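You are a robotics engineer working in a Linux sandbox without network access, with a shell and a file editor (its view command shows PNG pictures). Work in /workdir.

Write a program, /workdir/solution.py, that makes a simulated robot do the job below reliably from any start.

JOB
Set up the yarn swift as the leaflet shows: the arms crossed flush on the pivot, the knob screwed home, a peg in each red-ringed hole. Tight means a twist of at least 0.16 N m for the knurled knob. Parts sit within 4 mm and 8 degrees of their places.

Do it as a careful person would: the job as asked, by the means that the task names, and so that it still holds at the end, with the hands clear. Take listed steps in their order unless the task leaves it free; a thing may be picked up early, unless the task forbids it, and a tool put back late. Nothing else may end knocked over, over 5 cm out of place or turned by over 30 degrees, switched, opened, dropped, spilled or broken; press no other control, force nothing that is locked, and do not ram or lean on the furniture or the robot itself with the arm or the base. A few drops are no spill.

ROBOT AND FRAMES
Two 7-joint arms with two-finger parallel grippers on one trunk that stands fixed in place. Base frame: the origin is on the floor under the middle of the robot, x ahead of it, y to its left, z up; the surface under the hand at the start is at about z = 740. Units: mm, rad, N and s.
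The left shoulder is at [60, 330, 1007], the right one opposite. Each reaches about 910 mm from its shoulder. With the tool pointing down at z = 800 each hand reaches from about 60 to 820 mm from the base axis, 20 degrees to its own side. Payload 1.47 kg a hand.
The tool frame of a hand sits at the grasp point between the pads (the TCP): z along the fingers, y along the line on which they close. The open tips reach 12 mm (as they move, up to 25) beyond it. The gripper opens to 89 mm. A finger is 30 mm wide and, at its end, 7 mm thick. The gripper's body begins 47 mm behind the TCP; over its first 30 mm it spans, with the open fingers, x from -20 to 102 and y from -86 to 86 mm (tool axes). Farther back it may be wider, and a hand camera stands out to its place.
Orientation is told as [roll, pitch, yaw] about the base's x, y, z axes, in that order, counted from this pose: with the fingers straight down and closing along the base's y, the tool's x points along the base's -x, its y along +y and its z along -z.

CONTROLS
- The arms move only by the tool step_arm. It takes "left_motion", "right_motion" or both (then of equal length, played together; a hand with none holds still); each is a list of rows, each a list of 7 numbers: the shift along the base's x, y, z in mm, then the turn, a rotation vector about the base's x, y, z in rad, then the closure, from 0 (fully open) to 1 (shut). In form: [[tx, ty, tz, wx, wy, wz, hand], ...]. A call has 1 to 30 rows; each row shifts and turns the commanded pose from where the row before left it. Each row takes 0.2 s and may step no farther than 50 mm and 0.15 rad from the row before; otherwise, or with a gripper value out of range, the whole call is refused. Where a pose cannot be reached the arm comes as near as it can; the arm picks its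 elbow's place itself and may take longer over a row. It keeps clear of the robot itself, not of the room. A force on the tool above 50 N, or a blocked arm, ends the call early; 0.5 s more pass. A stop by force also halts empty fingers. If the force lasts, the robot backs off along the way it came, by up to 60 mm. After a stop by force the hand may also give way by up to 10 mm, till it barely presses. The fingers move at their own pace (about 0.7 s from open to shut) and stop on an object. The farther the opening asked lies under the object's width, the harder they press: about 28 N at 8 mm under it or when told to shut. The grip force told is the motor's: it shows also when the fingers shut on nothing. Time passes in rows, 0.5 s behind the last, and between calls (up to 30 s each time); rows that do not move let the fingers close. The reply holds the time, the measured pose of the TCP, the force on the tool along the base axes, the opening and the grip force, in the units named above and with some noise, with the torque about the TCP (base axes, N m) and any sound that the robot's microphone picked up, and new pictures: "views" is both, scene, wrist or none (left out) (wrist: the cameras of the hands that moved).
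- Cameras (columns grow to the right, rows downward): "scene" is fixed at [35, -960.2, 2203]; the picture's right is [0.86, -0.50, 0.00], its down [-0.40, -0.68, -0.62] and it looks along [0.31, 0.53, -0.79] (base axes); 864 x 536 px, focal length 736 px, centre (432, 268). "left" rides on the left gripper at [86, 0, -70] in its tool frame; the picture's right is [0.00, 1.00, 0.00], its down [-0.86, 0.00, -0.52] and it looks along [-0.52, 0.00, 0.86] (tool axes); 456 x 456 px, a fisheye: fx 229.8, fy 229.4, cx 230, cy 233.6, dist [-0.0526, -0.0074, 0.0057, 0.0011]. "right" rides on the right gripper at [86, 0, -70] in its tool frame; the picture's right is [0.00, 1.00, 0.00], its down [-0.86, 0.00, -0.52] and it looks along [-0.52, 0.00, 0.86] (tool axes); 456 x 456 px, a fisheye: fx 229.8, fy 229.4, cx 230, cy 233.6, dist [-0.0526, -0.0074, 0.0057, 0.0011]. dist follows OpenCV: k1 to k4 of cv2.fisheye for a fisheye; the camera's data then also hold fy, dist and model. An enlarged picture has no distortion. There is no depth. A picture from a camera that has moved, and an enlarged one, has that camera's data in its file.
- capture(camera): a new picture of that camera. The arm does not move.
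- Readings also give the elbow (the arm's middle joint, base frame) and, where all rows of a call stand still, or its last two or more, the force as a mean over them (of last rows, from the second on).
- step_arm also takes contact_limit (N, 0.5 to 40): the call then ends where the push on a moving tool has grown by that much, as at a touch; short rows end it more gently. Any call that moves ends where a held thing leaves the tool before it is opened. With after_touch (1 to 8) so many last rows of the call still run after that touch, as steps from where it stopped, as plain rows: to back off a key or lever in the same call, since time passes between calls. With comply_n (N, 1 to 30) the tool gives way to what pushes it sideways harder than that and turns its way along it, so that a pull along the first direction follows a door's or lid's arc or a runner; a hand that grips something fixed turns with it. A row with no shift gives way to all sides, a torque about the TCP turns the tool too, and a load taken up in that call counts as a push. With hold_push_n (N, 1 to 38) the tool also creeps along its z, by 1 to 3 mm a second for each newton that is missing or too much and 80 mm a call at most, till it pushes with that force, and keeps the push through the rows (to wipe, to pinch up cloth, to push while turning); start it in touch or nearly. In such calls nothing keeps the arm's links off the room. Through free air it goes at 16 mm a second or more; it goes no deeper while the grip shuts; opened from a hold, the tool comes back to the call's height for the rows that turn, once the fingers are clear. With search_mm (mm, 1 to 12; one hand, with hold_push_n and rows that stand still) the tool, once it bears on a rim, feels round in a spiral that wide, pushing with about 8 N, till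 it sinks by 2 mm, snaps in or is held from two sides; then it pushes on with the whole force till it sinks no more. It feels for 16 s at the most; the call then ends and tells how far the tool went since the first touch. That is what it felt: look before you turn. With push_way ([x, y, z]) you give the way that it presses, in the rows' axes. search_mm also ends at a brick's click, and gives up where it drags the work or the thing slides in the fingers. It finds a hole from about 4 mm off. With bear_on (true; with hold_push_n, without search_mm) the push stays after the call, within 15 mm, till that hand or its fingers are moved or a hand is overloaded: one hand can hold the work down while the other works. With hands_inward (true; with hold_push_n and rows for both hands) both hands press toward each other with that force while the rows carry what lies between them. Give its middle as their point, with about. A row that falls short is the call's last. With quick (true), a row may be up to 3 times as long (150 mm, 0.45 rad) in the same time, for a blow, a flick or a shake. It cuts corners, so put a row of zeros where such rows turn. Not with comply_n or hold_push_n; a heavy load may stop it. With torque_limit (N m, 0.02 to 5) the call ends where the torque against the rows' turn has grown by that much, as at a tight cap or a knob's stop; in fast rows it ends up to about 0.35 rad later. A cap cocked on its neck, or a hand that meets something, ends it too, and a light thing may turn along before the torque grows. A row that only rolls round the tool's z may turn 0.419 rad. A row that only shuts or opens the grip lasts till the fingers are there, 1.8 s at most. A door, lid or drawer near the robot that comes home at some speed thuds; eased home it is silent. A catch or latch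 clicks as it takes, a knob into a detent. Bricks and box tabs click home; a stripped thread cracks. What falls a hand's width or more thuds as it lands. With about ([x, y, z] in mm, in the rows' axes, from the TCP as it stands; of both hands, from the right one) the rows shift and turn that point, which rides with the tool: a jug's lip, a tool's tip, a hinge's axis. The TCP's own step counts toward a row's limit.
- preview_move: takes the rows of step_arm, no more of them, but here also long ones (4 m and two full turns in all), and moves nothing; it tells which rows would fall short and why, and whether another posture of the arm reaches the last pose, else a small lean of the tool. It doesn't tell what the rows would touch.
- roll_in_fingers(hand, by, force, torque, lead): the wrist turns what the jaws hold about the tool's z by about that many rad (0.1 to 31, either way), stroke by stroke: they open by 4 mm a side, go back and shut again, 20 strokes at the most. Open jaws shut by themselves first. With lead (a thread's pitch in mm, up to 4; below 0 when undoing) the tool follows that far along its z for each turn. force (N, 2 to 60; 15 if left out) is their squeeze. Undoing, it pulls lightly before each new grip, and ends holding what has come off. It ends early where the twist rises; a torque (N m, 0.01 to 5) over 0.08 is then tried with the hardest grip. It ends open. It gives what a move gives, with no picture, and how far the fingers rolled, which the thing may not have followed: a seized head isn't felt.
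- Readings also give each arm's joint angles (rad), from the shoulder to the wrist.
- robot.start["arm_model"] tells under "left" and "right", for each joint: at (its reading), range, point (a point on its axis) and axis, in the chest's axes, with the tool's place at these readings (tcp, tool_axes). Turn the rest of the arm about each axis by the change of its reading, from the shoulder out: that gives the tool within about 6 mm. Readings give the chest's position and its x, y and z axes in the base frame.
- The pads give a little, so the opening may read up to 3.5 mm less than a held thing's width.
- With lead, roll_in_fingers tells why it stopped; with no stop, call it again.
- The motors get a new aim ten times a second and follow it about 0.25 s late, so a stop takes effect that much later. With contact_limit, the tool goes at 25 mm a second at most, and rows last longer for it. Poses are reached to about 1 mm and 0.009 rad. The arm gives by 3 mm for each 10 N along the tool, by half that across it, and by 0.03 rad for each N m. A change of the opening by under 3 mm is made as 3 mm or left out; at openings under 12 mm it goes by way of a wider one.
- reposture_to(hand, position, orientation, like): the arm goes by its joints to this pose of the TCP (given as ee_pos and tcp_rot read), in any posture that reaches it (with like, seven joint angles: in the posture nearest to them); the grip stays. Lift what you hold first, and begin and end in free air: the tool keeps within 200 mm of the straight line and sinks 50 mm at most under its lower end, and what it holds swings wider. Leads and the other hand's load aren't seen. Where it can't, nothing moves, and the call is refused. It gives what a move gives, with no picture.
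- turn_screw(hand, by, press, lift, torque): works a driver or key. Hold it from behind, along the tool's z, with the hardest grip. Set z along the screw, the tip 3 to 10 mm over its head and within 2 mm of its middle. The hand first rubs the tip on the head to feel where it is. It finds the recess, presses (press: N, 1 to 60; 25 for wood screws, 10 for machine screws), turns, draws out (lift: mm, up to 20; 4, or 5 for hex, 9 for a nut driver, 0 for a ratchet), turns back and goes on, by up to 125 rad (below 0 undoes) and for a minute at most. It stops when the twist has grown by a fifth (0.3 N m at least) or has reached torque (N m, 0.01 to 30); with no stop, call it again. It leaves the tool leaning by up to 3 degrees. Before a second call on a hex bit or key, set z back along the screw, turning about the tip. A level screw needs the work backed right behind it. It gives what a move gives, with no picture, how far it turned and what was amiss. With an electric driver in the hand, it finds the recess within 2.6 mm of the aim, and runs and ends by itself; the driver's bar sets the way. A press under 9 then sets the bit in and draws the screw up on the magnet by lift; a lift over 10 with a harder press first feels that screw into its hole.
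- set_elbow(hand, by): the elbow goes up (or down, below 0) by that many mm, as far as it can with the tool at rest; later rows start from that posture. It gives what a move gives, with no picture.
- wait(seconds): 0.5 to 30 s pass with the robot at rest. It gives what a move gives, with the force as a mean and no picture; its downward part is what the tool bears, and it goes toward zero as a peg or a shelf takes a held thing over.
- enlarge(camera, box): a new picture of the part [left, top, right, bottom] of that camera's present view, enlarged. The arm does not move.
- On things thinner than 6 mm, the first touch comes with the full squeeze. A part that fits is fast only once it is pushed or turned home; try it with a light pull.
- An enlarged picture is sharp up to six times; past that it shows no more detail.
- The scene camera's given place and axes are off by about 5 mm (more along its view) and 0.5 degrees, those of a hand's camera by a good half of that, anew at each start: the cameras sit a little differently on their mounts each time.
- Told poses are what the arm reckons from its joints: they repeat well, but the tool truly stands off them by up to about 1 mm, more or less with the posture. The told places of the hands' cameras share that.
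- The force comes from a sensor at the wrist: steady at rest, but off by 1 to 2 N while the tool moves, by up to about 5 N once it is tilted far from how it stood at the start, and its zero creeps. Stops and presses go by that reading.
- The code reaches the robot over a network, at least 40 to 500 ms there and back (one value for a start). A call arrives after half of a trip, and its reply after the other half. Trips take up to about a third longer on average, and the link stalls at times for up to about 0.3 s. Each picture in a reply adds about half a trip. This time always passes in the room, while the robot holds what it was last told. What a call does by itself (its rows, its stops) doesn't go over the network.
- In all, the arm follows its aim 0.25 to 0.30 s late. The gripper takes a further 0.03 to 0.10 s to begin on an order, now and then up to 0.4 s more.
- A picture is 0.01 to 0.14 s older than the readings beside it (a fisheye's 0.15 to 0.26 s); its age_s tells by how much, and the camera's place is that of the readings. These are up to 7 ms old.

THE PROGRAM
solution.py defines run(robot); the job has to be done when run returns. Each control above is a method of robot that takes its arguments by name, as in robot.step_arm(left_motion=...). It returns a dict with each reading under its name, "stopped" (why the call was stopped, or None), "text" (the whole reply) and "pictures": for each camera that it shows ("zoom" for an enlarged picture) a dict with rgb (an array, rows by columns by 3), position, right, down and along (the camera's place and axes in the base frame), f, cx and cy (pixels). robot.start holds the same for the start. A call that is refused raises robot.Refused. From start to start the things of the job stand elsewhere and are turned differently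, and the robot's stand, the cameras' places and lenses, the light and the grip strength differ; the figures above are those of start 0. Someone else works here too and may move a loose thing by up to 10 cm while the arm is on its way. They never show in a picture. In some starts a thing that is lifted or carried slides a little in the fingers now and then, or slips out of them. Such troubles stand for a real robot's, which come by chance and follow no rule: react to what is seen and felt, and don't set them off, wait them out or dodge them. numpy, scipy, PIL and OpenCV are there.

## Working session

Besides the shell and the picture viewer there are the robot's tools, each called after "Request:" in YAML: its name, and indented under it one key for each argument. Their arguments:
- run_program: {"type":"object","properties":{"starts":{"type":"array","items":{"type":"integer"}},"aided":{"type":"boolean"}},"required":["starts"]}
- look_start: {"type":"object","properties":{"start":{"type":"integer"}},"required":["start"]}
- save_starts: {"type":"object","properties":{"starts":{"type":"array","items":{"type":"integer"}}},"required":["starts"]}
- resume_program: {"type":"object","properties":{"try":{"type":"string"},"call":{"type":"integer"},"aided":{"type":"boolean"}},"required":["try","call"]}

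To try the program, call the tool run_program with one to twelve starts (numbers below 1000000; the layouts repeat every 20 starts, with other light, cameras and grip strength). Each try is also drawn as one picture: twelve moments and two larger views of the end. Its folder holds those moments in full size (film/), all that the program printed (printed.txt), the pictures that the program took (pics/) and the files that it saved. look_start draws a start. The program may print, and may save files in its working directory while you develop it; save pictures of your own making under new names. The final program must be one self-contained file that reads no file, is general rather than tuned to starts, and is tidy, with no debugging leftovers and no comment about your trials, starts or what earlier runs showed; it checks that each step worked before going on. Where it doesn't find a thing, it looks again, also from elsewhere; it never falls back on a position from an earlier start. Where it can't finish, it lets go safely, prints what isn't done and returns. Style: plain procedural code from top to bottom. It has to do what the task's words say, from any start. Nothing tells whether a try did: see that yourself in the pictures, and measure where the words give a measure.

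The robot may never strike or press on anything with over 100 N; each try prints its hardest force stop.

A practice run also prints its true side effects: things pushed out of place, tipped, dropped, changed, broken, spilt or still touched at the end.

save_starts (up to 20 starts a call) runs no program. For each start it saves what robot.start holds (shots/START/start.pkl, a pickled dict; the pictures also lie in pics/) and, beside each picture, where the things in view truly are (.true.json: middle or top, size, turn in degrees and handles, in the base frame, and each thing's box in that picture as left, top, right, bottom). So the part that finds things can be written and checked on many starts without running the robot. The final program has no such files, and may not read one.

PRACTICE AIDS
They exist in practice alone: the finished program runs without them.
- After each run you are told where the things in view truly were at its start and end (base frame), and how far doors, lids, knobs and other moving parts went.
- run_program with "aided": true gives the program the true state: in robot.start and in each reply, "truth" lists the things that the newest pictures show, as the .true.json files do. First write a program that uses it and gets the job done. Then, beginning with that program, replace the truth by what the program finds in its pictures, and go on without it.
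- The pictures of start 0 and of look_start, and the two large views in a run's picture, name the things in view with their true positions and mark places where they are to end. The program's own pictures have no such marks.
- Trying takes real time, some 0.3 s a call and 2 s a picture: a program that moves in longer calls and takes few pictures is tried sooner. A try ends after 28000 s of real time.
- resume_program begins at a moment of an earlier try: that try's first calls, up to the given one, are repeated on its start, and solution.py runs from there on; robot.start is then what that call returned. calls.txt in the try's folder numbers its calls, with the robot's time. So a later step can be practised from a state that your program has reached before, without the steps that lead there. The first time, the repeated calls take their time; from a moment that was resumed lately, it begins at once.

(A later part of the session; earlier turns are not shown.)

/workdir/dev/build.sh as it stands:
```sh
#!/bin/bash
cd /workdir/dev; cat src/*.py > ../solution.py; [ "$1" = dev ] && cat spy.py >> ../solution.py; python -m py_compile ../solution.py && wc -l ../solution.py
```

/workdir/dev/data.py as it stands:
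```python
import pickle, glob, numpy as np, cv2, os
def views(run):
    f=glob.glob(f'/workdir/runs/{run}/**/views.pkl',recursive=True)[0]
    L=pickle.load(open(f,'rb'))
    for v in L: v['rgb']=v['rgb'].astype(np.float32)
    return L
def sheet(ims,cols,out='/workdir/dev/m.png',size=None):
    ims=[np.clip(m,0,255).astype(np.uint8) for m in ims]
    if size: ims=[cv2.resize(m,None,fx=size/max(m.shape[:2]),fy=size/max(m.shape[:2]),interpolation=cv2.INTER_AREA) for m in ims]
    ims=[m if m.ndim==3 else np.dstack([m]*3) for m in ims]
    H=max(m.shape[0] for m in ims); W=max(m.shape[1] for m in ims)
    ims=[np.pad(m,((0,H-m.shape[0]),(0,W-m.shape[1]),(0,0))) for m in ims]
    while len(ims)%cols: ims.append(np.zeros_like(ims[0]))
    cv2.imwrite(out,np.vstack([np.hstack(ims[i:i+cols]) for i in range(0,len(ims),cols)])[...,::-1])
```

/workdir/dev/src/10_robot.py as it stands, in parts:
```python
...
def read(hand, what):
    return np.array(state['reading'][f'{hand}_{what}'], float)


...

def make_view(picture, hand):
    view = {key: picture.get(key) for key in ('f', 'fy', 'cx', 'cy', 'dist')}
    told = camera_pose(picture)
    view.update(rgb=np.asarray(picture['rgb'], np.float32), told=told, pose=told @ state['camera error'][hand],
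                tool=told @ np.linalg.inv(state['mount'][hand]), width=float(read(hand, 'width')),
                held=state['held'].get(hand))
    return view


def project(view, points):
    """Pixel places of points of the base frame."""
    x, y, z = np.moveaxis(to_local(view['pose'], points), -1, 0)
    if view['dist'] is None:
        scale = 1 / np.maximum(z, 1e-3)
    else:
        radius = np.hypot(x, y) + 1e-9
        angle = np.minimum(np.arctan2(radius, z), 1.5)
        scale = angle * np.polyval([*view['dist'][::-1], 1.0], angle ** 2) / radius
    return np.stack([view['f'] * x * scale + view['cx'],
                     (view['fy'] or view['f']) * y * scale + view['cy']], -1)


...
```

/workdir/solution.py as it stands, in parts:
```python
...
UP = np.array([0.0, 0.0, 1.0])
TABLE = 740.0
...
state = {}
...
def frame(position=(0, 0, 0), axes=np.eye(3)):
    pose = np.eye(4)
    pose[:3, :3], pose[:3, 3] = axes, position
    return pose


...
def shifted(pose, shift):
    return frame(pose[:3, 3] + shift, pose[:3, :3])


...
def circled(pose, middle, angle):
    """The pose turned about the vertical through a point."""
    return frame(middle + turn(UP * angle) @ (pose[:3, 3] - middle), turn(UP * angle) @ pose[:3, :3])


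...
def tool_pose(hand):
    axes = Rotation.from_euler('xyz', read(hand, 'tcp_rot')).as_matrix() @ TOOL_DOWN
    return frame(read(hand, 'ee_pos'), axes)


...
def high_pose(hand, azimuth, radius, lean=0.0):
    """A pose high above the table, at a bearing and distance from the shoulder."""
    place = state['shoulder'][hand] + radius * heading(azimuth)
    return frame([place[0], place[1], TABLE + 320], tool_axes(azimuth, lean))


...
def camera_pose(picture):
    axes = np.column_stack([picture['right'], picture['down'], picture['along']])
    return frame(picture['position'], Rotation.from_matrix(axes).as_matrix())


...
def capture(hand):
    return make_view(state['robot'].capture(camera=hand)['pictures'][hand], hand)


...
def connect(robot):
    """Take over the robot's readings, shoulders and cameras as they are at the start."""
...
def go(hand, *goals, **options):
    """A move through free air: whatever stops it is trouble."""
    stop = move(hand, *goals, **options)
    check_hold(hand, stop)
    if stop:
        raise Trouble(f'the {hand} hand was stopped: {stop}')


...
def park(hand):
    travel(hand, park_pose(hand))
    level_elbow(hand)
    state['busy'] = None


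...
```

```bash
cd /workdir && cat dev/src/40_plan.py dev/src/50_look.py
```

```text
# ---------------------------------------------------------------- room to move

# Rough solids of each kind of thing: (round or square, height of the middle, half sizes).
SOLIDS = {
    'base': [(True, 6, (82, 82, 6)), (True, 25, (32, 32, 25)), (True, 66, (4, 4, 16))],
    'knob': [(True, 11.5, (17, 17, 11.5))],
    'peg': [(True, 53, (11, 11, 53))],
    'holder': [(True, 3, (38, 38, 10))],
    'leaflet': [(False, 164, (60, 225, 180))],
    **dict.fromkeys(ARMS, [(False, 9, (180, 16, 9))]),
}
LEANS = {'knob': (0, 0.2, 0.4, 0.6, -0.3, -0.6, -0.8), 'peg': (0, 0.2, 0.4, 0.6, -0.3, -0.6, -0.8),
         **dict.fromkeys(ARMS, (0, 0.2, 0.4, 0.6, -0.3))}
HOVER = 55.0


def mounted_things():
    return [(kind, state['swift'] @ seat) for kind, seat in state['mounted']]


def things_about(without=None):
    """Everything known to stand on the table, as (kind, pose)."""
    loose = [(part['kind'], part['pose']) for part in state['loose'] if part is not without]
    return mounted_things() + loose + state['scenery']


def solids_of(things):
    solids = []
    for kind, pose in things:
        if kind == 'leaflet':
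            pose = pose @ frame(axes=turn([0, np.arctan2(LEAFLET_DEPTH, LEAFLET_HEIGHT), 0])) @ frame([45, 0, 0])
        solids += [(is_round, pose @ frame(UP * middle), np.array(half, float)) for is_round, middle, half in SOLIDS[kind]]
    return solids


def gripper_balls(width):
    """Balls (x, y, z, radius) that cover the hand, the finger tips first."""
    tip, side = finger_reach(width), width / 2
    fingers = [(8, side + 5, tip - 8, 8), (-8, side + 5, tip - 8, 8), (0, side + 9, tip - 30, 16),
               (0, side + 16, -32, 20), (0, side + 20, -62, 22), (0, 25, -100, 42), (82, 12, -70, 26)]
    return np.array([(x, way * y, z, radius) for x, y, z, radius in fingers for way in (-1, 1)]
                    + [(50, 0, -80, 30), (0, 0, -155, 52), (0, 0, -225, 62)], float)


def part_balls(kind):
    if kind in ARMS:
        return np.array([(x, y, 9, 11) for x in np.linspace(-172, 172, 21) for y in (-7, 7)], float)
    if kind == 'peg':
        return np.array([(0, 0, z, 11) for z in np.linspace(9, 97, 7)], float)
    return np.array([(0, 0, 13, 18)], float)


def room(poses, balls, solids):
    """The least gap between the solids and the balls, over all these poses of the balls' frame."""
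    middles = np.array([to_world(pose, balls[:, :3]) for pose in poses])
    gap = 100.0
    for is_round, pose, half in solids:
        local = abs(to_local(pose, middles))
        if is_round:
            local[..., 0], local[..., 1] = np.hypot(local[..., 0], local[..., 1]), 0
        gap = min(gap, (np.linalg.norm(np.maximum(local - half, 0), axis=-1) - balls[:, 3]).min())
    return gap


def lowest(kind, pose):
    """The height of a part's lowest point."""
    if kind in ARMS:
        corners = [(x, y, z) for x in (-180, 180) for y in (-16, 16) for z in (0, ARM_HEIGHT)]
        return to_world(pose, corners)[:, 2].min()
    return min(pose[2, 3] + height * pose[2, 2] - radius * np.hypot(*pose[2, :2]) for radius, height in PROFILES[kind])


def pose_cost(hand, pose, width, solids, floor, rise=HOVER):
    """How awkward it is to come down on a tool pose from above; infinite where it can't be done."""
    margin = min(reach_margin(hand, pose), reach_margin(hand, shifted(pose, UP * rise)))
    balls = gripper_balls(width)
    if margin < 0 or (to_world(pose, balls[4:, :3])[:, 2] - balls[4:, 3]).min() < floor + 2:
        return np.inf
    solids = [solid for solid in solids if solid[1][2, 3] + abs(solid[1][2, :3]) @ solid[2] > floor + 1]
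    gap = room([shifted(pose, UP * lift) for lift in np.linspace(0, rise, 4)], balls, solids)
    if gap < 1.5:
        return np.inf
    return 15 / (margin + 10) + 6 / (gap + 2) + 0.1 * abs(swing_and_twist(hand, pose)[1])


def spins(kind, pose):
    """The poses in which a part looks just the same."""
    if kind in ARMS:
        return [pose, spun(pose, np.pi)]
    if pose[2, 2] < 0.9:
        pose = spun(pose, bearing(-pose[2, :3]))
        return [pose, spun(pose, np.pi)]
    return [spun(pose, angle) for angle in np.arange(24) * np.pi / 12]


def grasp_pose(kind, pose, lean):
    """The tool pose that takes a part with this lean, the finger tips clear of what it rests on."""
    tip = finger_reach(GRIP_WIDTH[kind])
    axes = pose[:3, :3] @ tool_axes(0, lean)
    tool = frame(to_world(pose, GRIP_POINT[kind]) - (tip - 12) * axes[:, 2], axes)
    corners = to_world(tool, [(x, y, tip - 3) for x in (-12, 12) for y in (-20, 20)])
    tool[2, 3] += max(0.0, lowest(kind, pose) + 5.5 - corners[:, 2].min())
    x, _, z = to_local(tool, to_world(pose, GRIP_POINT[kind]))
    return tool if abs(x) < 10 and z < tip - 2.5 and axes[2, 2] < -0.5 else None


def best_way(part, seat, things):
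    """The handiest way to bring a part to its seat, as (cost, hand, grasp pose, the part's pose in the tool)."""
    kind, solids = part['kind'], solids_of(things)
    floor, best = lowest(kind, part['pose']), (np.inf, None, None, None)
    for lean in LEANS[kind]:
        grasps = [(grasp, pose) for pose in spins(kind, part['pose']) if (grasp := grasp_pose(kind, pose, lean)) is not None]
        for hand in HANDS:
            extra = 2 * abs(lean) + 0.3 * (hand != state['busy'])
            if not grasps or extra >= best[0]:
                continue
            costs = [extra + pose_cost(hand, grasp, OPENING[kind], solids, floor) for grasp, _ in grasps]
            for index in np.argsort(costs)[:2]:
                grasp, pose = grasps[index]
                hold = np.linalg.inv(grasp) @ pose
                if costs[index] < best[0]:
                    cost = costs[index] + best_put(hand, kind, hold, seat, solids)[0]
                    best = (cost, hand, grasp, hold) if cost < best[0] else best
    return best


def best_put(hand, kind, hold, seat, solids):
    """The handiest tool pose that sets a held part in its seat, and its cost."""
    options = []
    for pose in spins(kind, seat):
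        tool = pose @ np.linalg.inv(hold)
        cost = pose_cost(hand, tool, OPENING[kind], solids, seat[2, 3])
        if kind == 'peg':
            cost += 0.3 * abs(unit(tool[:2, 0]) @ unit(seat[:2, 3] - state['swift'][:2, 3]))
        options.append((cost, tool))
    return min(options, key=lambda option: option[0])


def plan_route(hand, goal):
    """Way points to a tool pose: up only as far as need be, across, and down."""
    start, solids, held = state['aim'][hand], solids_of(things_about()), state['held'].get(hand)
    balls = gripper_balls(state['width'][hand])
    if held:
        own = part_balls(held['kind'])
        balls = np.vstack([balls, np.c_[to_world(held['hold'], own[:, :3]), own[:, 3]]])
    floor = min(start[2, 3], goal[2, 3]) if held or apart(start, goal) < 130 else TABLE + 190
    inward = unit((state['shoulder'][hand] - (start[:3, 3] + goal[:3, 3]) / 2) * [1, 1, 0])
    choices = sorted((lift + 0.4 * abs(detour), lift, detour) for lift in (0, 15, 35, 60, 100, 150, 210)
                     for detour in (0, 90, 180, -90))
    best = (-np.inf, None)
    for _, lift, detour in choices:
        low, high = (at_height(pose, max(pose[2, 3], floor + lift)) for pose in (start, goal))
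        middle = shifted(poses_between(hand, low, high, 2, wrist_twist(hand))[0], detour * inward)
        way = [low] + poses_between(hand, low, middle, 10, wrist_twist(hand)) + poses_between(hand, middle, high, 10)
        ends = min(8.0, room([start, goal], balls, solids) - 0.5)
        margin = min(room(way, balls, solids) - ends, min(reach_margin(hand, pose) for pose in way[1:]) + 8)
        if margin > best[0]:
            best = (margin, [low] + [middle] * (detour != 0) + [high, goal])
        if margin >= 0:
            break
    if best[0] < -6:
        raise Trouble('no clear way for the hand')
    return best[1]


def cross_angle():
    """The turn of the cross that leaves the most room for all the steps."""
    swift, best = state['swift'], (np.inf, 0.0)
    loose = {kind: [part for part in state['loose'] if part['kind'] == kind] for kind in GRIP_POINT}
    around = [(kind, pose) for kind, pose in things_about() if kind not in ('base',) + ARMS]
    for angle in np.arange(0, np.pi, np.pi / 24):
        crossed = frame(swift[:3, 3], turn(UP * angle))
        arms = [(kind, crossed @ SEATS[kind]) for kind in ARMS]
        gap = room([pose for _, pose in arms], part_balls(ARMS[0]), solids_of(around))
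        cost = 30 / (max(gap, 0) + 0.3)
        for kind in ARMS + ('knob',):
            for part in loose[kind][:1]:
                things = things_about(part) + arms * (kind == 'knob')
                cost += min(best_way(part, crossed @ SEATS[kind], things)[0], 20) if cost < best[0] else 0
        best = min(best, (cost, angle))
    return best[1]


# ---------------------------------------------------------------- moving about

def check_hold(hand, stop=None):
    held = state['held'].get(hand)
    if held and (read(hand, 'width') < GRIP_WIDTH[held['kind']] - 9 or 'left the tool' in (stop or '')):
        del state['held'][hand]
        state['dropped'] = to_world(tool_pose(hand) @ held['hold'], GRIP_POINT[held['kind']])
        raise Trouble(f'the {held["kind"]} slipped out of the fingers')


def go(hand, *goals, **options):
    """A move through free air: whatever stops it is trouble."""
    stop = move(hand, *goals, **options)
    check_hold(hand, stop)
    if stop:
        raise Trouble(f'the {hand} hand was stopped: {stop}')


def sink(hand, goal, step, force):
    """Go gently to a pose, or until the hand meets something. Tells whether it got there."""
    stop = move(hand, goal, step=step, rest=0, contact_limit=force)
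    check_hold(hand, stop)
    return stop is None


def steer(hand, goal, point=(0, 0, 0), within=0.35):
    """Correct the aim until a point of the tool stands, by the readings, where the goal has it."""
    for _ in range(5):
        here = tool_pose(hand)
        miss, skew = to_world(goal, point) - to_world(here, point), turn_vector(goal[:3, :3] @ here[:3, :3].T)
        state['aim'][hand] = here
        if np.linalg.norm(miss * [1, 1, 0.4]) < within and np.linalg.norm(skew) < 0.008:
            return
        go(hand, goal if np.linalg.norm(skew) > 0.006 else shifted(here, miss), step=8)


def travel(hand, goal):
    """Take a hand to a pose round all that stands in the way, with the other hand parked."""
    if state['busy'] not in (None, hand):
        park(state['busy'])
    state['busy'], state['aim'][hand] = hand, tool_pose(hand)
    go(hand, *plan_route(hand, goal), step=25 if hand in state['held'] else 40)


def park(hand):
    travel(hand, park_pose(hand))
    level_elbow(hand)
    state['busy'] = None


def vantage(hand, point, distance, twist):
    """A free pose from which the hand's camera sees a point from this distance, or None."""
    solids = solids_of(things_about())
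    for lean in (0, 0.25, 0.5, 0.75):
        axes = tool_axes(bearing(point - state['shoulder'][hand]) + twist, lean)
        pose = frame(point - axes @ (state['mount'][hand][:3, 3] + distance * unit(np.array([-0.25, 0, 1]))), axes)
        if pose_cost(hand, pose, state['width'][hand], solids, TABLE, 10) < 1.5:
            return pose
    return None


# ---------------------------------------------------------------- knowing where things are

ENOUGH = {'base': 0.5, 'dark arm': 0.55, 'pale arm': 0.55, 'knob': 0.76, 'peg': 0.75, 'leaflet': 0.5}
COUNT = {'dark arm': 1, 'pale arm': 1, 'knob': 1, 'peg': 4}


def is_mounted(kind):
    return any(kind == other for other, _ in state['mounted'])


def note_swift(views, middle, reach):
    """Find the base, and the cross on it, in wide views. Tells whether they were found."""
    score, pose = find(views, 'base', middle, reach)[0]
    if score < ENOUGH['base']:
        return False
    angle = bearing(state['swift'][:3, 0])
    if is_mounted('dark arm'):
        score, arm = find(views, 'dark arm', pose[:3, 3], 10, floor=HUB_TOP)[0]
        angle += wrap(bearing(arm[:3, 0]) - angle, np.pi) * (score > 0.3)
    state['swift'] = spun(pose, angle)
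    return True


def note_parts(views, kind, middle, reach):
    """Find the loose parts of a kind in wide views. Tells how many were found."""
    others = [part for part in state['loose'] if part['kind'] != kind]
    taken = solids_of(mounted_things() + [(part['kind'], part['pose']) for part in others])
    wanted = COUNT[kind] - sum(kind == other for other, _ in state['mounted'])
    found = [pose for score, pose in find(views, kind, middle, reach, COUNT[kind] + 4, HOLDER_FLOOR * (kind == 'peg'))
             if score > ENOUGH[kind] and room([pose], part_balls(kind) * [1, 1, 1, 0.5], taken) > 0][:wanted]
    if found:
        state['loose'] = others + [{'kind': kind, 'pose': pose} for pose in found]
        if kind == 'peg':
            state['scenery'] = [thing for thing in state['scenery'] if thing[0] != 'holder']
            state['scenery'] += [('holder', pose) for pose in found]
    return len(found)


def survey():
    """Sweep both cameras high over the table and find everything that is not in a hand."""
    middle, reach, views = [560, 100], [420, 750], []
    for radius, lean in ((400, 0.4), (470, 0.5), (330, 0.1)):
        for hand, side in zip(HANDS, (1, -1)):
            for azimuth in side * np.linspace(0.6, -0.6, 5):
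                travel(hand, high_pose(hand, azimuth, radius, lean))
                views.append(capture(hand))
        found = [note_swift(views, middle, reach)]
        found += [is_mounted(kind) and kind != 'peg' or note_parts(views, kind, middle, reach) for kind in COUNT]
        if all(found):
            break
    state['scenery'] = [thing for thing in state['scenery'] if thing[0] != 'leaflet']
    state['scenery'] += [('leaflet', pose) for score, pose in find(views, 'leaflet', middle, reach, 3)
                         if score > ENOUGH['leaflet']]
    if not found[0]:
        raise Trouble('the base was not found')


def look_around(point, hand=None):
    """Wide views of a place from two sides."""
    point = np.array([*point[:2], TABLE])
    hand = hand or min(HANDS, key=lambda name: np.linalg.norm(point - state['shoulder'][name]))
    views = []
    for twists in ((0.8, 0.4), (-0.8, -0.4, 0.0)):
        poses = [pose for twist in twists if (pose := vantage(hand, point, 350, twist)) is not None]
        if poses:
            travel(hand, poses[0])
            views.append(capture(hand))
    return views


def find_again(kind, near):
    """Look for a part round the place where it was, and failing that, everywhere."""
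    views = look_around(near)
    if not (views and note_parts(views, kind, near, 230)):
        state['loose'] = [part for part in state['loose'] if part['kind'] != kind]
        survey()


def find_swift_again(hand):
    views = look_around(state['swift'][:3, 3], hand)
    if not (views and note_swift(views, state['swift'][:3, 3], 150)):
        raise Trouble('the base was not found again')


def inspect(hand, kind, pose, spread, spot=None):
    """Measure a standing thing in a close-up of one spot of it. Gives its pose or None, and the view."""
    if spot is None:
        spot = UP * {'base': HUB_TOP, 'knob': 15, 'peg': 80}.get(kind, ARM_HEIGHT)
    half = {'base': (48, 48, 30), 'knob': (26, 26, 10), 'peg': (18, 18, 35)}.get(kind, (42, 30, 0))
    corners = [spot + np.multiply(half, (x, y, z)) for x, y in ((1, 0), (-1, 0), (0, 1), (0, -1)) for z in (-1, 1)]
    view = close_up(hand, to_world(pose, corners))
    others = [(other, place) for other, place in mounted_things() if other != kind and other != 'peg']
    if view['held']:
        others.append((view['held']['kind'], view['tool'] @ view['held']['hold']))
    found, share = fit(view, kind, pose, spread, spot, others)
    return found if share > 0.55 else None, view


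def inspect_hold(hand):
    """Measure how the part sits in the fingers."""
    held = state['held'][hand]
    kind, pose = held['kind'], tool_pose(hand) @ held['hold']
    spots = {'knob': [(x, y, 12) for x in (-27, 27) for y in (-22, 22)],
             'peg': [(x, 0, z) for x in (-16, 16) for z in (-4, PEG_LENGTH)]}.get(kind, [(-25, 0, 18), (60, 0, 18)])
    view = close_up(hand, to_world(pose, spots))
    for slack in (1, 3):
        spread = [2.5 * slack, 0.7, 2 * slack, 0.007, 0.03 * slack, 0.01 * (kind in ARMS)]
        found, share = fit(view, kind, view['tool'] @ held['hold'], spread, GRIP_POINT[kind])
        if share > 0.55:
            held['hold'] = np.linalg.inv(view['tool']) @ found
            return True
    return False


def calibrate(hand, kind, pose):
    """Learn how the hand's camera sits from views of one thing with the wrist turned three ways.
    Gives the thing's pose, or None if it could not be seen well or did not stay still."""
    spot = UP * (HUB_TOP if kind == 'base' else PROFILES[kind][-1][1] if kind in PROFILES else ARM_HEIGHT)
    height, views, places = to_world(pose, spot)[2], [], []
    for twists in ((1.4, 1.0, 0.6), (0.0,), (-1.4, -1.0, -0.6)):
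        stands = [stand for twist in twists if (stand := vantage(hand, to_world(pose, spot), 165, twist)) is not None]
        if stands:
            travel(hand, stands[0])
            pose, view = inspect(hand, kind, pose, [4, 4, 3, 0.004, 0.004, 0.03 * (kind in ARMS)])
            if pose is None:
                return None
            views.append(view)
            places.append(to_world(pose, spot))
    if len(views) < 3:
        return None
    error, miss = camera_error(views, places, height)
    if miss > 0.9:
        return None
    state['camera error'][hand] = error
    state['calibrated'].add(hand)
    return views[-1]['told'] @ error @ np.linalg.inv(views[-1]['pose']) @ pose


def ring_seats(hand):
    """The seats of the pegs: on each half of each arm, the hole with the most red round it."""
    views, seats = look_around(state['swift'][:3, 3], hand), []
    note_swift(views, state['swift'][:3, 3], 150)
    for kind in ARMS:
        state['rings'][kind] = []
        for way in (-1, 1):
            spots = [[(way * hole + x, y, 0) for x in np.arange(-14, 15, 2) for y in np.arange(-14, 15, 2)] for hole in PEG_HOLES]
            grid = to_world(state['swift'] @ SEATS[kind], spots)[..., :2]
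            red = top_view(views, grid, HUB_TOP + ARM_HEIGHT)[..., COLOURS.index('red')]
            state['rings'][kind].append(way * PEG_HOLES[np.argmax(np.nan_to_num(red).sum(1))])
            seats.append(SEATS[kind] @ frame([state['rings'][kind][-1], 0, ARM_HEIGHT - PEG_TIP]))
    return seats
```

```bash
cd /workdir && cat dev/src/60_job.py dev/spy.py dev/show.py dev/all.py
```

```text
# ---------------------------------------------------------------- the steps

# For each part: the heights above its seat at which it is lined up before a narrow place,
# and where it is held (ahead, aside, up) while the camera looks past it at the seat.
GATES = {'dark arm': (34.5,), 'pale arm': (25.5, 11.5), 'knob': (8.5,), 'peg': (16.5,)}
LOOKOUT = {'knob': (-22, 0, 42), 'peg': (-10, 0, 34), **dict.fromkeys(ARMS, (0, 65, 46))}


def fetch(kind, seat):
    """Pick up a loose part of this kind in a way that suits its seat. Gives the hand."""
    for _ in range(8):
        parts = [part for part in state['loose'] if part['kind'] == kind]
        if not parts:
            raise Trouble(f'no loose {kind} was found')
        ways = [(best_way(part, state['swift'] @ seat, things_about(part)), part) for part in parts]
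        (cost, hand, grasp, hold), part = min(ways, key=lambda way: way[0][0])
        if not np.isfinite(cost):
            raise Trouble(f'no hand can bring the {kind} to its place')
        if hand not in state['calibrated']:
            calibrate(hand, kind, part['pose'])
        state['width'][hand] = OPENING[kind]
        travel(hand, shifted(grasp, UP * HOVER))
        tilt = 0.015 if kind == 'peg' else 0.004
        pose, _ = inspect(hand, kind, grasp @ hold, [4, 4, 1.5, tilt, tilt, 0.03 * (kind in ARMS)])
        if pose is None:
            find_again(kind, part['pose'][:3, 3])
            continue
        shift, part['pose'] = apart(pose, part['pose']), pose
        if shift < 10:
            break
    else:
        raise Trouble(f'the {kind} could not be made out')
    grasp = pose @ np.linalg.inv(hold)
    go(hand, shifted(grasp, UP * 28), step=15)
    steer(hand, shifted(grasp, UP * 28), within=0.7)
    if not sink(hand, grasp, 4, 5) and tool_pose(hand)[2, 3] > grasp[2, 3] + 2.5:
        raise Trouble(f'the fingers met something on the way down to the {kind}')
    if abs(set_fingers(hand, 0) - GRIP_WIDTH[kind] + 1) > 3:
        raise Trouble(f'the fingers did not close on the {kind}')
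    state['loose'] = [other for other in state['loose'] if other is not part]
    state['held'][hand] = {'kind': kind, 'hold': np.linalg.inv(tool_pose(hand)) @ pose, 'from': pose}
    go(hand, shifted(state['aim'][hand], UP * 25), step=6)
    return hand


def lined_up(kind, hold, seat, tool):
    """The tool pose near this one that has the held part right in its seat."""
    part = tool @ hold
    if kind in ARMS:
        return max(spins(kind, seat), key=lambda pose: pose[:3, 0] @ part[:3, 0]) @ np.linalg.inv(hold)
    return frame(seat[:3, 3], turn(swing_between(part[:3, 2], UP)) @ part[:3, :3]) @ np.linalg.inv(hold)


def sight_seat(hand, seat):
    """Hold the part beside its seat and measure both. Gives the tool pose that seats it."""
    held = state['held'][hand]
    kind = held['kind']
    if kind == 'peg':
        bed = min(ARMS, key=lambda arm: abs(to_local(SEATS[arm], seat[:3, 3])[1]))
        spot = to_local(SEATS[bed], seat[:3, 3]) + UP * PEG_TIP
    else:
        bed, spot = 'dark arm' if kind == 'pale arm' else 'base', None
    bed_seat = SEATS.get(bed, np.eye(4))
    spread = [4, 4, 1, 0.004, 0.004, 0] if bed == 'base' else [4, 4, 2, 0.012, 0.012, 0.04]
    for _ in range(6):
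        solids = solids_of(things_about())
        cost, put = best_put(hand, kind, held['hold'], state['swift'] @ seat, solids)
        if not np.isfinite(cost):
            raise Trouble(f'the place of the {kind} is out of reach')
        stands = [shifted(put, turn(UP * bearing(put[:3, 0])) @ np.multiply(LOOKOUT[kind], (1, side, 1))) for side in (-1, 1)]
        stands.sort(key=lambda stand: 100 * pose_cost(hand, stand, OPENING[kind], solids, TABLE, 0) + apart(stand, state['aim'][hand]) / 5)
        travel(hand, stands[0])
        if not inspect_hold(hand):
            continue
        found, _ = inspect(hand, bed, state['swift'] @ bed_seat, spread, spot)
        if found is None:
            find_swift_again(hand)
            continue
        swift = found @ np.linalg.inv(bed_seat)
        shift = apart(swift @ seat, state['swift'] @ seat)
        state['swift'] = frame([*swift[:2, 3], TABLE], turn(UP * bearing(swift[:3, 0])))
        if shift < 10:
            return lined_up(kind, held['hold'], swift @ seat, tool_pose(hand))
    raise Trouble(f'the place of the {kind} could not be made out')


def lower_in(hand, put, force):
    """Lower the held part through its narrow places. Tells whether it came down to its seat."""
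    held = state['held'][hand]
    height = tool_pose(hand)[2, 3] - put[2, 3]
    gates = GATES[held['kind']]
    gates = gates[max(0, sum(gate > height for gate in gates) - 1):]
    go(hand, at_height(state['aim'][hand], put[2, 3] + max(height, gates[0])), shifted(put, UP * gates[0]), step=10)
    for gate, below in zip(gates, gates[1:] + (-5 if held['kind'] == 'peg' else -2,)):
        steer(hand, shifted(put, UP * gate), held['hold'][:3, 3])
        if not sink(hand, shifted(state['aim'][hand], UP * (below - gate)), 1.2, force):
            break
    return tool_pose(hand)[2, 3] - put[2, 3] < 2.5


def set_in(hand, seat):
    """Set the held part in its seat, tapping round the measured place if it doesn't go in at once."""
    for attempt in range(4):
        put = sight_seat(hand, seat)
        go(hand, at_height(put, state['aim'][hand][2, 3]), step=15)
        taps = [0.4 * (attempt + 1) * heading(attempt + 2 * np.pi * tap / 6) for tap in range(6 * (attempt > 0))]
        for offset in [np.zeros(3)] * 2 + taps:
            if lower_in(hand, shifted(put, offset), 4):
                return
        go(hand, at_height(state['aim'][hand], put[2, 3] + LOOKOUT[state['held'][hand]['kind']][2]), step=8)
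    raise Trouble(f'the {state["held"][hand]["kind"]} would not go in')


def let_go(hand):
    """Open the fingers and draw them off upward."""
    held = state['held'].pop(hand, None)
    set_fingers(hand, OPENING[held['kind']] if held else max(state['width'][hand], OPENING['knob']))
    go(hand, shifted(state['aim'][hand], UP * HOVER), step=12)


def sits_right(hand, kind, seat):
    """Whether a close-up shows the part in its seat."""
    pose = state['swift'] @ seat
    tilt = 0.03 if kind == 'peg' else 0.012
    found, _ = inspect(hand, kind, pose, [2.5, 2.5, 3, tilt, tilt, 0.03 * (kind in ARMS)])
    return found is not None and abs(found[2, 3] - pose[2, 3]) < 3.5 and found[2, 2] > np.cos(0.1)


def mount(kind, seat):
    hand = fetch(kind, seat)
    set_in(hand, seat)
    let_go(hand)
    if not sits_right(hand, kind, seat):
        raise Trouble(f'the {kind} does not sit right')
    state['mounted'].append((kind, seat))
    return hand


def free_turn(hand, pose, middle, way, solids):
    """How far the hand can circle round the knob from this pose, one way."""
    angle = 0.0
    while angle < 4.0 and np.isfinite(pose_cost(hand, circled(pose, middle, way * (angle + 0.15)), OPENING['knob'], solids, pose[2, 3] - 30, 0)):
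        angle += 0.15
    return angle


def knob_twist(hand, middle):
    """The torque with which the knob resists a clockwise turn, read at rest."""
    play(hand, [state['aim'][hand]] * 3)
    lever = (tool_pose(hand)[:3, 3] - middle) / 1000
    return read(hand, 'torque')[2] + np.cross(lever, read(hand, 'wrist_force'))[2], read(hand, 'wrist_force')


def screw_home():
    """Turn the knob down, stroke by stroke, and tighten it."""
    index = [kind for kind, _ in state['mounted']].index('knob')
    pose = state['swift'] @ state['mounted'][index][1]
    solids = solids_of([thing for thing in things_about() if thing[0] not in ('knob', 'base')])
    options = []
    for hand in HANDS:
        for lean in (0, 0.2, 0.4):
            grasp = grasp_pose('knob', spun(frame(pose[:3, 3]), bearing(pose[:3, 3] - state['shoulder'][hand])), lean)
            if np.isfinite(pose_cost(hand, grasp, OPENING['knob'], solids, pose[2, 3])):
                back, ahead = (min(free_turn(hand, grasp, pose[:3, 3], way, solids), 2.0) for way in (1, -1))
                options.append((back + ahead - 3 * lean + 0.1 * (hand == state['busy']), hand, grasp, back, ahead))
    _, hand, grasp, back, ahead = max(options, key=lambda option: option[0])
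    state['width'][hand] = OPENING['knob']
    travel(hand, shifted(grasp, UP * HOVER))
    found, _ = inspect(hand, 'knob', pose, [3, 3, 2, 0.004, 0.004, 0])
    middle = found[:3, 3]
    start = circled(shifted(grasp, middle - pose[:3, 3]), middle, back)
    go(hand, shifted(start, UP * HOVER), shifted(start, UP * 28))
    steer(hand, shifted(start, UP * 28))
    sink(hand, shifted(state['aim'][hand], -UP * 28), 4, 5)
    start, turned = state['aim'][hand], 0.0

    def along(angle, turned):
        return shifted(circled(start, middle, -angle), -UP * min(turned * PITCH / (2 * np.pi), THREAD_START - THREAD_FOOT + 0.5))

    for stroke in range(30):
        zero = knob_twist(hand, middle)[0]
        w = set_fingers(hand, 0)
        angles = np.arange(0.13, back + ahead, 0.13)
        stop = play(hand, [along(angle, turned + angle) for angle in angles], torque_limit=0.1)
        angle = -wrap(bearing(tool_pose(hand)[:3, 0]) - bearing(start[:3, 0]) + 2.5) + 2.5
        turned += angle
        print('stroke', round(turned / 6.283, 2), w, stop and stop[:40], round(zero, 3), knob_twist(hand, middle))
        if stop:
            break
        set_fingers(hand, 44)
        play(hand, [along(share * angle, turned) for share in np.linspace(1, 0, len(angles))[1:]])
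    for _ in range(20):
        angle += 0.04
        play(hand, [along(angle, turned)])
        twist = knob_twist(hand, middle)
        print('tight', twist)
        if twist[0] - zero > 0.23:
            break
    let_go(hand)
    state['mounted'][index] = ('knob', frame(UP * THREAD_FOOT))
    print(sits_right(hand, 'knob', state['mounted'][index][1]))
    return hand


def run(robot):
    connect(robot)
    state.update(swift=frame([0, 0, -TABLE]), mounted=[('base', np.eye(4))], loose=[], scenery=[], rings={},
                 busy=None, calibrated=set())
    for hand in HANDS:
        aside = park_pose(hand)
        go(hand, at_height(state['aim'][hand], aside[2, 3]), circled(aside, aside[:3, 3], np.clip(wrist_twist(hand), -2, 2)), aside)
        level_elbow(hand)
    survey()
    for hand in HANDS[::-1]:
        for _ in range(2):
            if vantage(hand, state['swift'][:3, 3] + UP * HUB_TOP, 165, 1.0) is None or hand in state['calibrated']:
                break
            pose = calibrate(hand, 'base', state['swift'])
            if pose is None:
                find_swift_again(hand)
            else:
                state['swift'] = frame([*pose[:2, 3], TABLE])
    state['swift'] = frame(state['swift'][:3, 3], turn(UP * cross_angle()))
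    for kind in ARMS + ('knob',):
        mount(kind, SEATS[kind])
    hand = screw_home()
    seats = ring_seats(hand)
    holder = np.mean([part['pose'][:3, 3] for part in state['loose']], 0)
    for seat in sorted(seats, key=lambda seat: -np.linalg.norm((state['swift'] @ seat)[:3, 3] - holder)):
        mount('peg', seat)
    park(state['busy'])


# ---- development only
import pickle, traceback
_LOG = {'fits': [], 'finds': [], 'lines': []}
def _say(*a, show=False):
    line = f"{state['reading'].get('clock', 0):.0f}s " + ' '.join(str(np.round(x, 2).tolist()) if isinstance(x, (np.ndarray, float, np.floating)) else str(x) for x in a)
    _LOG['lines'].append(line)
    if show: print(line)
def _slim(v):
    v = {k: x for k, x in v.items() if k != 'colours'}; v['rgb'] = v['rgb'].astype(np.uint8); v['held'] = v['held'] and dict(v['held']); return v
def _wrap(name, after):
    f = globals()[name]
    def g(*a, **k):
        try:
            r = f(*a, **k)
        except Trouble as t:
            if not getattr(t, 'said', 0): _say('TROUBLE in', name, t, show=True); t.said = 1
            raise
        after(r, *a, **k); return r
    globals()[name] = g
def _fit(r, view, kind, guess, spread, pivot=(0, 0, 0), others=()):
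    _LOG['fits'].append(dict(view=_slim(view), kind=kind, guess=guess, spread=spread, pivot=pivot, others=others, pose=r[0], share=r[1], rings=dict(state['rings']), truth=_TR[-1]))
    _say(' fit', len(_LOG['fits']) - 1, kind, 'held' if view['held'] and view['held']['kind'] == kind else '', r[1], 'd', to_local(guess, to_world(r[0], pivot)) - pivot, np.degrees(turn_vector(guess[:3, :3].T @ r[0][:3, :3])), 'at', r[0][:3, 3])
_wrap('fit', _fit)
_wrap('capture', lambda r, h: _LOG['finds'].append(dict(_slim(r), truth=_TR[-1], clock=state['reading'].get('clock'))))
_wrap('find', lambda r, v, k, *a, **kw: _say(' find', k, 'views to', len(_LOG['finds']), [(round(s, 2), int(p[0, 3]), int(p[1, 3])) for s, p in r[:5]]))
_wrap('calibrate', lambda r, h, k, p: _say('calibrate', h, k, r is not None, state['camera error'][h][:3, 3]))
_wrap('cross_angle', lambda r: _say('cross', np.degrees(r)))
_wrap('fetch', lambda r, k, s: _say('fetched', k, r, 'w', read(r, 'width'), 'lean', np.arcsin(tool_pose(r)[2, 0]), 'twist', wrist_twist(r)))
_wrap('steer', lambda r, h, g, point=(0, 0, 0), **k: _say(' steer', to_world(tool_pose(h), point) - to_world(g, point)))
_wrap('lower_in', lambda r, h, put, f: _say(' lower', r, 'at', tool_pose(h)[:3, 3] - put[:3, 3], 'F', read(h, 'wrist_force')))
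_wrap('play', lambda r, h, p, **k: r and _say(' stop', h, r[:70], tool_pose(h)[:3, 3]))
_wrap('sits_right', lambda r, h, k, s: _say('sits', k, r))
for _n in ('go', 'travel', 'sight_seat', 'set_in', 'survey'): _wrap(_n, lambda r, *a, **k: None)
_TR = [None]
_run = run
def run(robot):
    for n in ('capture', 'enlarge'):
        def w(f=getattr(robot, n), **k):
            r = f(**k); _TR.append(r.get('truth')); return r
        setattr(robot, n, w)
    try:
        _run(robot)
    except Exception:
        _say(traceback.format_exc()[-900:], show=True)
    pickle.dump(_LOG, open('log.pkl', 'wb')); open('log.txt', 'w').write('\n'.join(_LOG['lines']) + '\n')
from all import *
import sys,pickle
run=glob.glob(f'/workdir/runs/{sys.argv[1]}*')[0]; G=pickle.load(open(run+'/log.pkl','rb')); ims=[]
for a in sys.argv[3:]:
    if a[0]=='w': ims.append(cv2.resize(G['finds'][int(a[1:])]['rgb'],None,fx=2,fy=2)); continue
    f=G['fits'][int(a)]; v=dict(f['view']); v['rgb']=v['rgb'].astype(np.float32); state['rings']=f['rings']
    ims.append(overlay(v,f['kind'],f['pose'],f['others']))
sheet(ims,min(len(ims),int(sys.argv[2])),size=min(800,1600//int(sys.argv[2])))
import glob
from data import *
for _f in sorted(glob.glob('/workdir/dev/src/*.py')): exec(compile(open(_f).read(),_f,'exec'))
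RUNS=[os.path.basename(r) for r in sorted(glob.glob('/workdir/runs/01[01]_*'))]
np.set_printoptions(precision=2,suppress=True,linewidth=170)
def overlay(v,kind,pose,others=(),k=2,im=None):
    if im is None: im=cv2.resize(np.clip(v['rgb'],0,255).astype(np.uint8),None,fx=k,fy=k,interpolation=cv2.INTER_CUBIC)
    p,t=visible_edges(v,kind,pose,others)
    for q in project(v,to_world(pose,p)): cv2.circle(im,tuple(int(round(((c+.5)*k-.5)*16)) for c in q),20,(0,255,0),-1,cv2.LINE_AA,4)
    return im
def true_pose(v,name,near=None):
    l=[t for t in v['truth'] if t['name']==name]
    if not l: return None
    t=l[0] if near is None else min(l,key=lambda t:np.linalg.norm(np.array(t['centre'][:2])-near[:2]))
    return frame([*t['centre'][:2],t['foot_top_z'][0]],turn(UP*np.radians(t['yaw'])))
KIND={'swift base':'base','dark swift arm':'dark arm','pale swift arm':'pale arm','knurled knob':'knob','yarn peg':'peg'}
state['rings']={'dark arm':[-122,122],'pale arm':[-122,122]}
```

```bash
cd /workdir && cat > dev/x2.py <<'EOF'

def run(robot):
    connect(robot)
    np.set_printoptions(precision=2, suppress=True)
    state.update(swift=frame([0, 0, -TABLE]), mounted=[('base', np.eye(4))], loose=[], scenery=[], rings={}, busy=None, calibrated=set())
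    print('mount', state['mount']['right'][:3, 3], state['mount']['left'][:3, 3])
    park('left')
    hand = 'right'
    for az, r, tw, dz in ((0, 400, 0, 0), (0, 400, 1.4, 0), (0, 400, -1.4, 0), (0.5, 400, 0, 0), (0.5, 550, 0, 0), (0.5, 550, 0, -100), (0.6, 550, 0, -100)):
        p = shifted(high_pose(hand, az, r), UP * dz); p = circled(p, p[:3, 3], tw)
        go(hand, p)
        t0 = tool_pose(hand)
        a = robot.capture(camera=hand)
        b = robot.enlarge(camera=hand, box=[150, 150, 300, 300])
        c = robot.step_arm(right_motion=[[0] * 7], views='wrist'); state['reading'] = c
        out = [(np.linalg.inv(t) @ camera_pose(q))[:3, 3] for t, q in ((t0, a['pictures'][hand]), (t0, b['pictures']['zoom']), (tool_pose(hand), c['pictures'][hand]))]
        print(az, r, tw, dz, *out, t0[:3, 3] - p[:3, 3], tool_pose(hand)[:3, 3] - t0[:3, 3])
    print([k for k in a], [k for k in b]); print(a['text']); print(b['text']); print(c['text'])
EOF
dev/build.sh && cat dev/x2.py >> solution.py
```

```text
1197 ../solution.py
```

Request:
run_program:
  starts: [1]
  aided: true

```text
start 1: the program ran to its end; ended at 51 s after 30 calls; force stops 0; side effects: none; picture: runs/015_start1/film.png
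truly, at the start (base frame, mm): swift base middle [606.0, -17.0, 781.0], turned 157.0 degrees; dark swift arm middle [631.0, 196.0, 749.0], turned 0.0 degrees; pale swift arm middle [699.0, 297.0, 749.0], turned 6.0 degrees; yarn peg middle [471.0, -220.0, 800.0], turned -91.0 degrees; yarn peg middle [523.0, -221.0, 800.0], turned -91.0 degrees; yarn peg middle [575.0, -221.0, 800.0], turned -91.0 degrees; yarn peg middle [627.0, -222.0, 800.0], turned -91.0 degrees; knurled knob middle [711.0, -271.0, 751.0], turned 47.0 degrees; peg holder middle [549.0, -221.0, 750.0], turned -91.0 degrees; knob nut middle [508.0, 388.0, 752.0], turned -90.0 degrees; knob nut middle [508.0, 450.0, 752.0], turned -90.0 degrees; basket hoop middle [668.0, 430.0, 747.0], turned 0.0 degrees
truly, at the end (base frame, mm): swift base middle [606.0, -17.0, 781.0], turned 157.0 degrees; dark swift arm middle [631.0, 196.0, 749.0], turned 0.0 degrees; pale swift arm middle [699.0, 297.0, 749.0], turned 6.0 degrees; yarn peg middle [471.0, -220.0, 800.0], turned -91.0 degrees; yarn peg middle [523.0, -221.0, 800.0], turned -91.0 degrees; yarn peg middle [575.0, -221.0, 800.0], turned -91.0 degrees; yarn peg middle [627.0, -222.0, 800.0], turned -91.0 degrees; knurled knob middle [711.0, -271.0, 751.0], turned 47.0 degrees; peg holder middle [549.0, -221.0, 750.0], turned -91.0 degrees; felt carrot middle [513.0, 769.0, 798.0], turned -90.0 degrees; basket handle middle [513.0, 610.0, 757.0], turned -90.0 degrees; felt carrot middle [513.0, 825.0, 798.0], turned -90.0 degrees; knob nut middle [508.0, 450.0, 752.0], turned -90.0 degrees
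mount [ 87.06  -0.4  -69.37] [ 86.8  -0.6 -69.9]
0 400 0 0 [ 85.14   0.7  -69.23] [ 85.14   0.6  -69.23] [ 85.14   0.6  -69.43] [-0.23 -0.39 -0.2 ] [ 0.   0.  -0.1]
0 400 1.4 0 [ 85.52  -0.93 -69.23] [ 85.54  -0.83 -69.23] [ 85.66  -0.92 -69.23] [ 0.07 -0.09 -0.2 ] [-0.1 -0.1  0. ]
0 400 -1.4 0 [ 86.85   1.31 -69.3 ] [ 86.85   1.31 -69.3 ] [ 86.84   1.49 -69.4 ] [-0.33 -0.49  0.1 ] [ 0.   0.  -0.1]
0.5 400 0 0 [ 84.83   0.14 -69.48] [ 84.83   0.14 -69.48] [ 84.83  -0.08 -69.48] [-1.47 -0.46 -0.1 ] [ 0.1 -0.2  0. ]
0.5 550 0 0 [ 84.41  -0.32 -70.13] [ 84.36  -0.23 -70.23] [ 84.61  -0.13 -69.65] [-1.2  -0.47 -0.8 ] [-0.2  0.   0.4]
0.5 550 0 -100 [ 84.83  -0.12 -69.85] [ 84.83  -0.12 -69.95] [ 84.69  -0.08 -69.55] [-0.9  -0.77 -0.6 ] [0.1 0.1 0.4]
0.6 550 0 -100 [ 84.76   0.18 -69.46] [ 84.68   0.12 -69.36] [ 84.71  -0.1  -69.36] [-1.17 -0.34 -0.2 ] [ 0.1 -0.2  0. ]
['stopped', 'text', 'taken', 'truth', 'pictures'] ['stopped', 'text', '2.75 times; it has an f, cx and cy of its own', 'truth', 'pictures']
taken
2.75 times; it has an f, cx and cy of its own
clock: 51.0
left_ee_pos: [242.1, 616.4, 1060.2]
left_tcp_rot: [-0.001, -0.003, -2.136]
left_wrist_force: [0.0, 0.1, 0.1]
left_mean force: [0.04, 0.11, -0.11]
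left_torque: [-0.03, 0.01, 0.0]
left_width: 88.8
left_gripper_force: 0.0
left_joint angles: [-0.632, -0.497, -0.288, 2.218, -0.14, 1.407, 0.143]
left_elbow: [-26.0, 286.1, 1289.1]
right_ee_pos: [512.9, -20.0, 959.8]
right_tcp_rot: [0.0, 0.004, -2.541]
right_wrist_force: [-0.1, 0.5, 0.1]
right_mean force: [0.02, 0.48, 0.08]
right_torque: [-0.07, -0.02, 0.0]
right_width: 88.8
right_gripper_force: 0.1
right_joint angles: [0.937, 0.284, -0.384, 1.726, 0.115, 1.15, -0.079]
right_elbow: [151.9, -237.8, 1275.0]
right joints allow a turn about the tool's z of: [3.665, -2.967]
chest position: [0.1, -0.0, 1006.9]
chest axes: [[1.0, 0.0, 0.0], [0.0, 1.0, 0.0], [0.0, 0.0, 1.0]]
```

```bash
cd /workdir && python - <<'EOF'
import re
p='dev/src/10_robot.py'; s=open(p).read()
old=s[s.index("def make_view"):s.index("def project")]
new='''def make_view(picture, hand):
    """A picture with its camera's pose, reckoned from the tool's so that pictures and moves agree."""
    view = {key: picture.get(key) for key in ('f', 'fy', 'cx', 'cy', 'dist')}
    told = tool_pose(hand) @ state['mount'][hand]
    view.update(rgb=np.asarray(picture['rgb'], np.float32), told=told, pose=told @ state['camera error'][hand],
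                tool=tool_pose(hand), width=float(read(hand, 'width')), held=state['held'].get(hand))
    return view


'''
open(p,'w').write(s.replace(old,new))
EOF
dev/build.sh dev
```

```text
1244 ../solution.py
```

Request:
run_program:
  starts: [1]
  aided: true

```text
start 1: the program ran to its end; ended at 637 s after 272 calls; force stops 0; side effects: none; picture: runs/016_start1/film.png
truly, at the start (base frame, mm): swift base middle [606.0, -17.0, 781.0], turned 157.0 degrees; dark swift arm middle [631.0, 196.0, 749.0], turned 0.0 degrees; pale swift arm middle [699.0, 297.0, 749.0], turned 6.0 degrees; yarn peg middle [471.0, -220.0, 800.0], turned -91.0 degrees; yarn peg middle [523.0, -221.0, 800.0], turned -91.0 degrees; yarn peg middle [575.0, -221.0, 800.0], turned -91.0 degrees; yarn peg middle [627.0, -222.0, 800.0], turned -91.0 degrees; knurled knob middle [711.0, -271.0, 751.0], turned 47.0 degrees; peg holder middle [549.0, -221.0, 750.0], turned -91.0 degrees; knob nut middle [508.0, 388.0, 752.0], turned -90.0 degrees; knob nut middle [508.0, 450.0, 752.0], turned -90.0 degrees; basket hoop middle [668.0, 430.0, 747.0], turned 0.0 degrees
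truly, at the end (base frame, mm): swift base middle [606.0, -17.0, 781.0], turned 157.0 degrees; dark swift arm middle [607.0, -17.0, 799.0], turned -53.0 degrees; pale swift arm middle [607.0, -17.0, 799.0], turned 37.0 degrees; yarn peg middle [704.0, 57.0, 848.0], turned -153.0 degrees; yarn peg middle [509.0, -90.0, 848.0], turned -158.0 degrees; yarn peg middle [680.0, -114.0, 848.0], turned -45.0 degrees; yarn peg middle [533.0, 80.0, 848.0], turned -70.0 degrees; knurled knob middle [606.0, -17.0, 820.0], turned 110.0 degrees; felt carrot middle [513.0, 769.0, 798.0], turned -90.0 degrees; basket handle middle [513.0, 610.0, 757.0], turned -90.0 degrees; felt carrot middle [513.0, 825.0, 798.0], turned -90.0 degrees; knob nut middle [508.0, 450.0, 752.0], turned -90.0 degrees
stroke 0.62 33.9 None 0.02 (np.float64(0.06004133616639587), array([-1.5, -2.3,  1.1]))
stroke 1.24 33.9 None 0.03 (np.float64(-0.010034306261528821), array([0.2, 0.3, 0.2]))
stroke 1.87 33.9 None 0.02 (np.float64(0.019969928968050776), array([0.2, 0. , 0. ]))
stroke 2.49 33.6 None 0.02 (np.float64(0.03951046484805173), array([-1.2, -2.6,  0. ]))
stroke 3.11 33.6 None 0.02 (np.float64(0.03918941457625584), array([-1.5, -2.4,  0.2]))
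stroke 3.73 33.6 None 0.02 (np.float64(0.03987589241332572), array([-1.3, -3.1,  0.2]))
stroke 4.36 33.6 None 0.02 (np.float64(0.02989238643819192), array([-1.2, -2.5,  0.2]))
stroke 4.98 33.3 None 0.02 (np.float64(0.019701974667489703), array([ 0.9,  0.9, -2.1]))
stroke 5.6 33.6 None 0.02 (np.float64(0.04987172821569535), array([-1.5, -2.8,  0. ]))
stroke 5.96 33.6 stopped in row 19 (right hand): the torq 0.02 (np.float64(-0.09997304289388526), array([-0.1,  0.1,  0.1]))
tight (np.float64(0.18027179826729053), array([-4.9, -3.9, 10.9]))
tight (np.float64(0.21078921845465382), array([-5.2, -4.3, 10.8]))
tight (np.float64(0.22078921845465382), array([-5.2, -4.3, 10.7]))
tight (np.float64(0.261170534899647), array([-4.6, -3.7, 10.6]))
True
```

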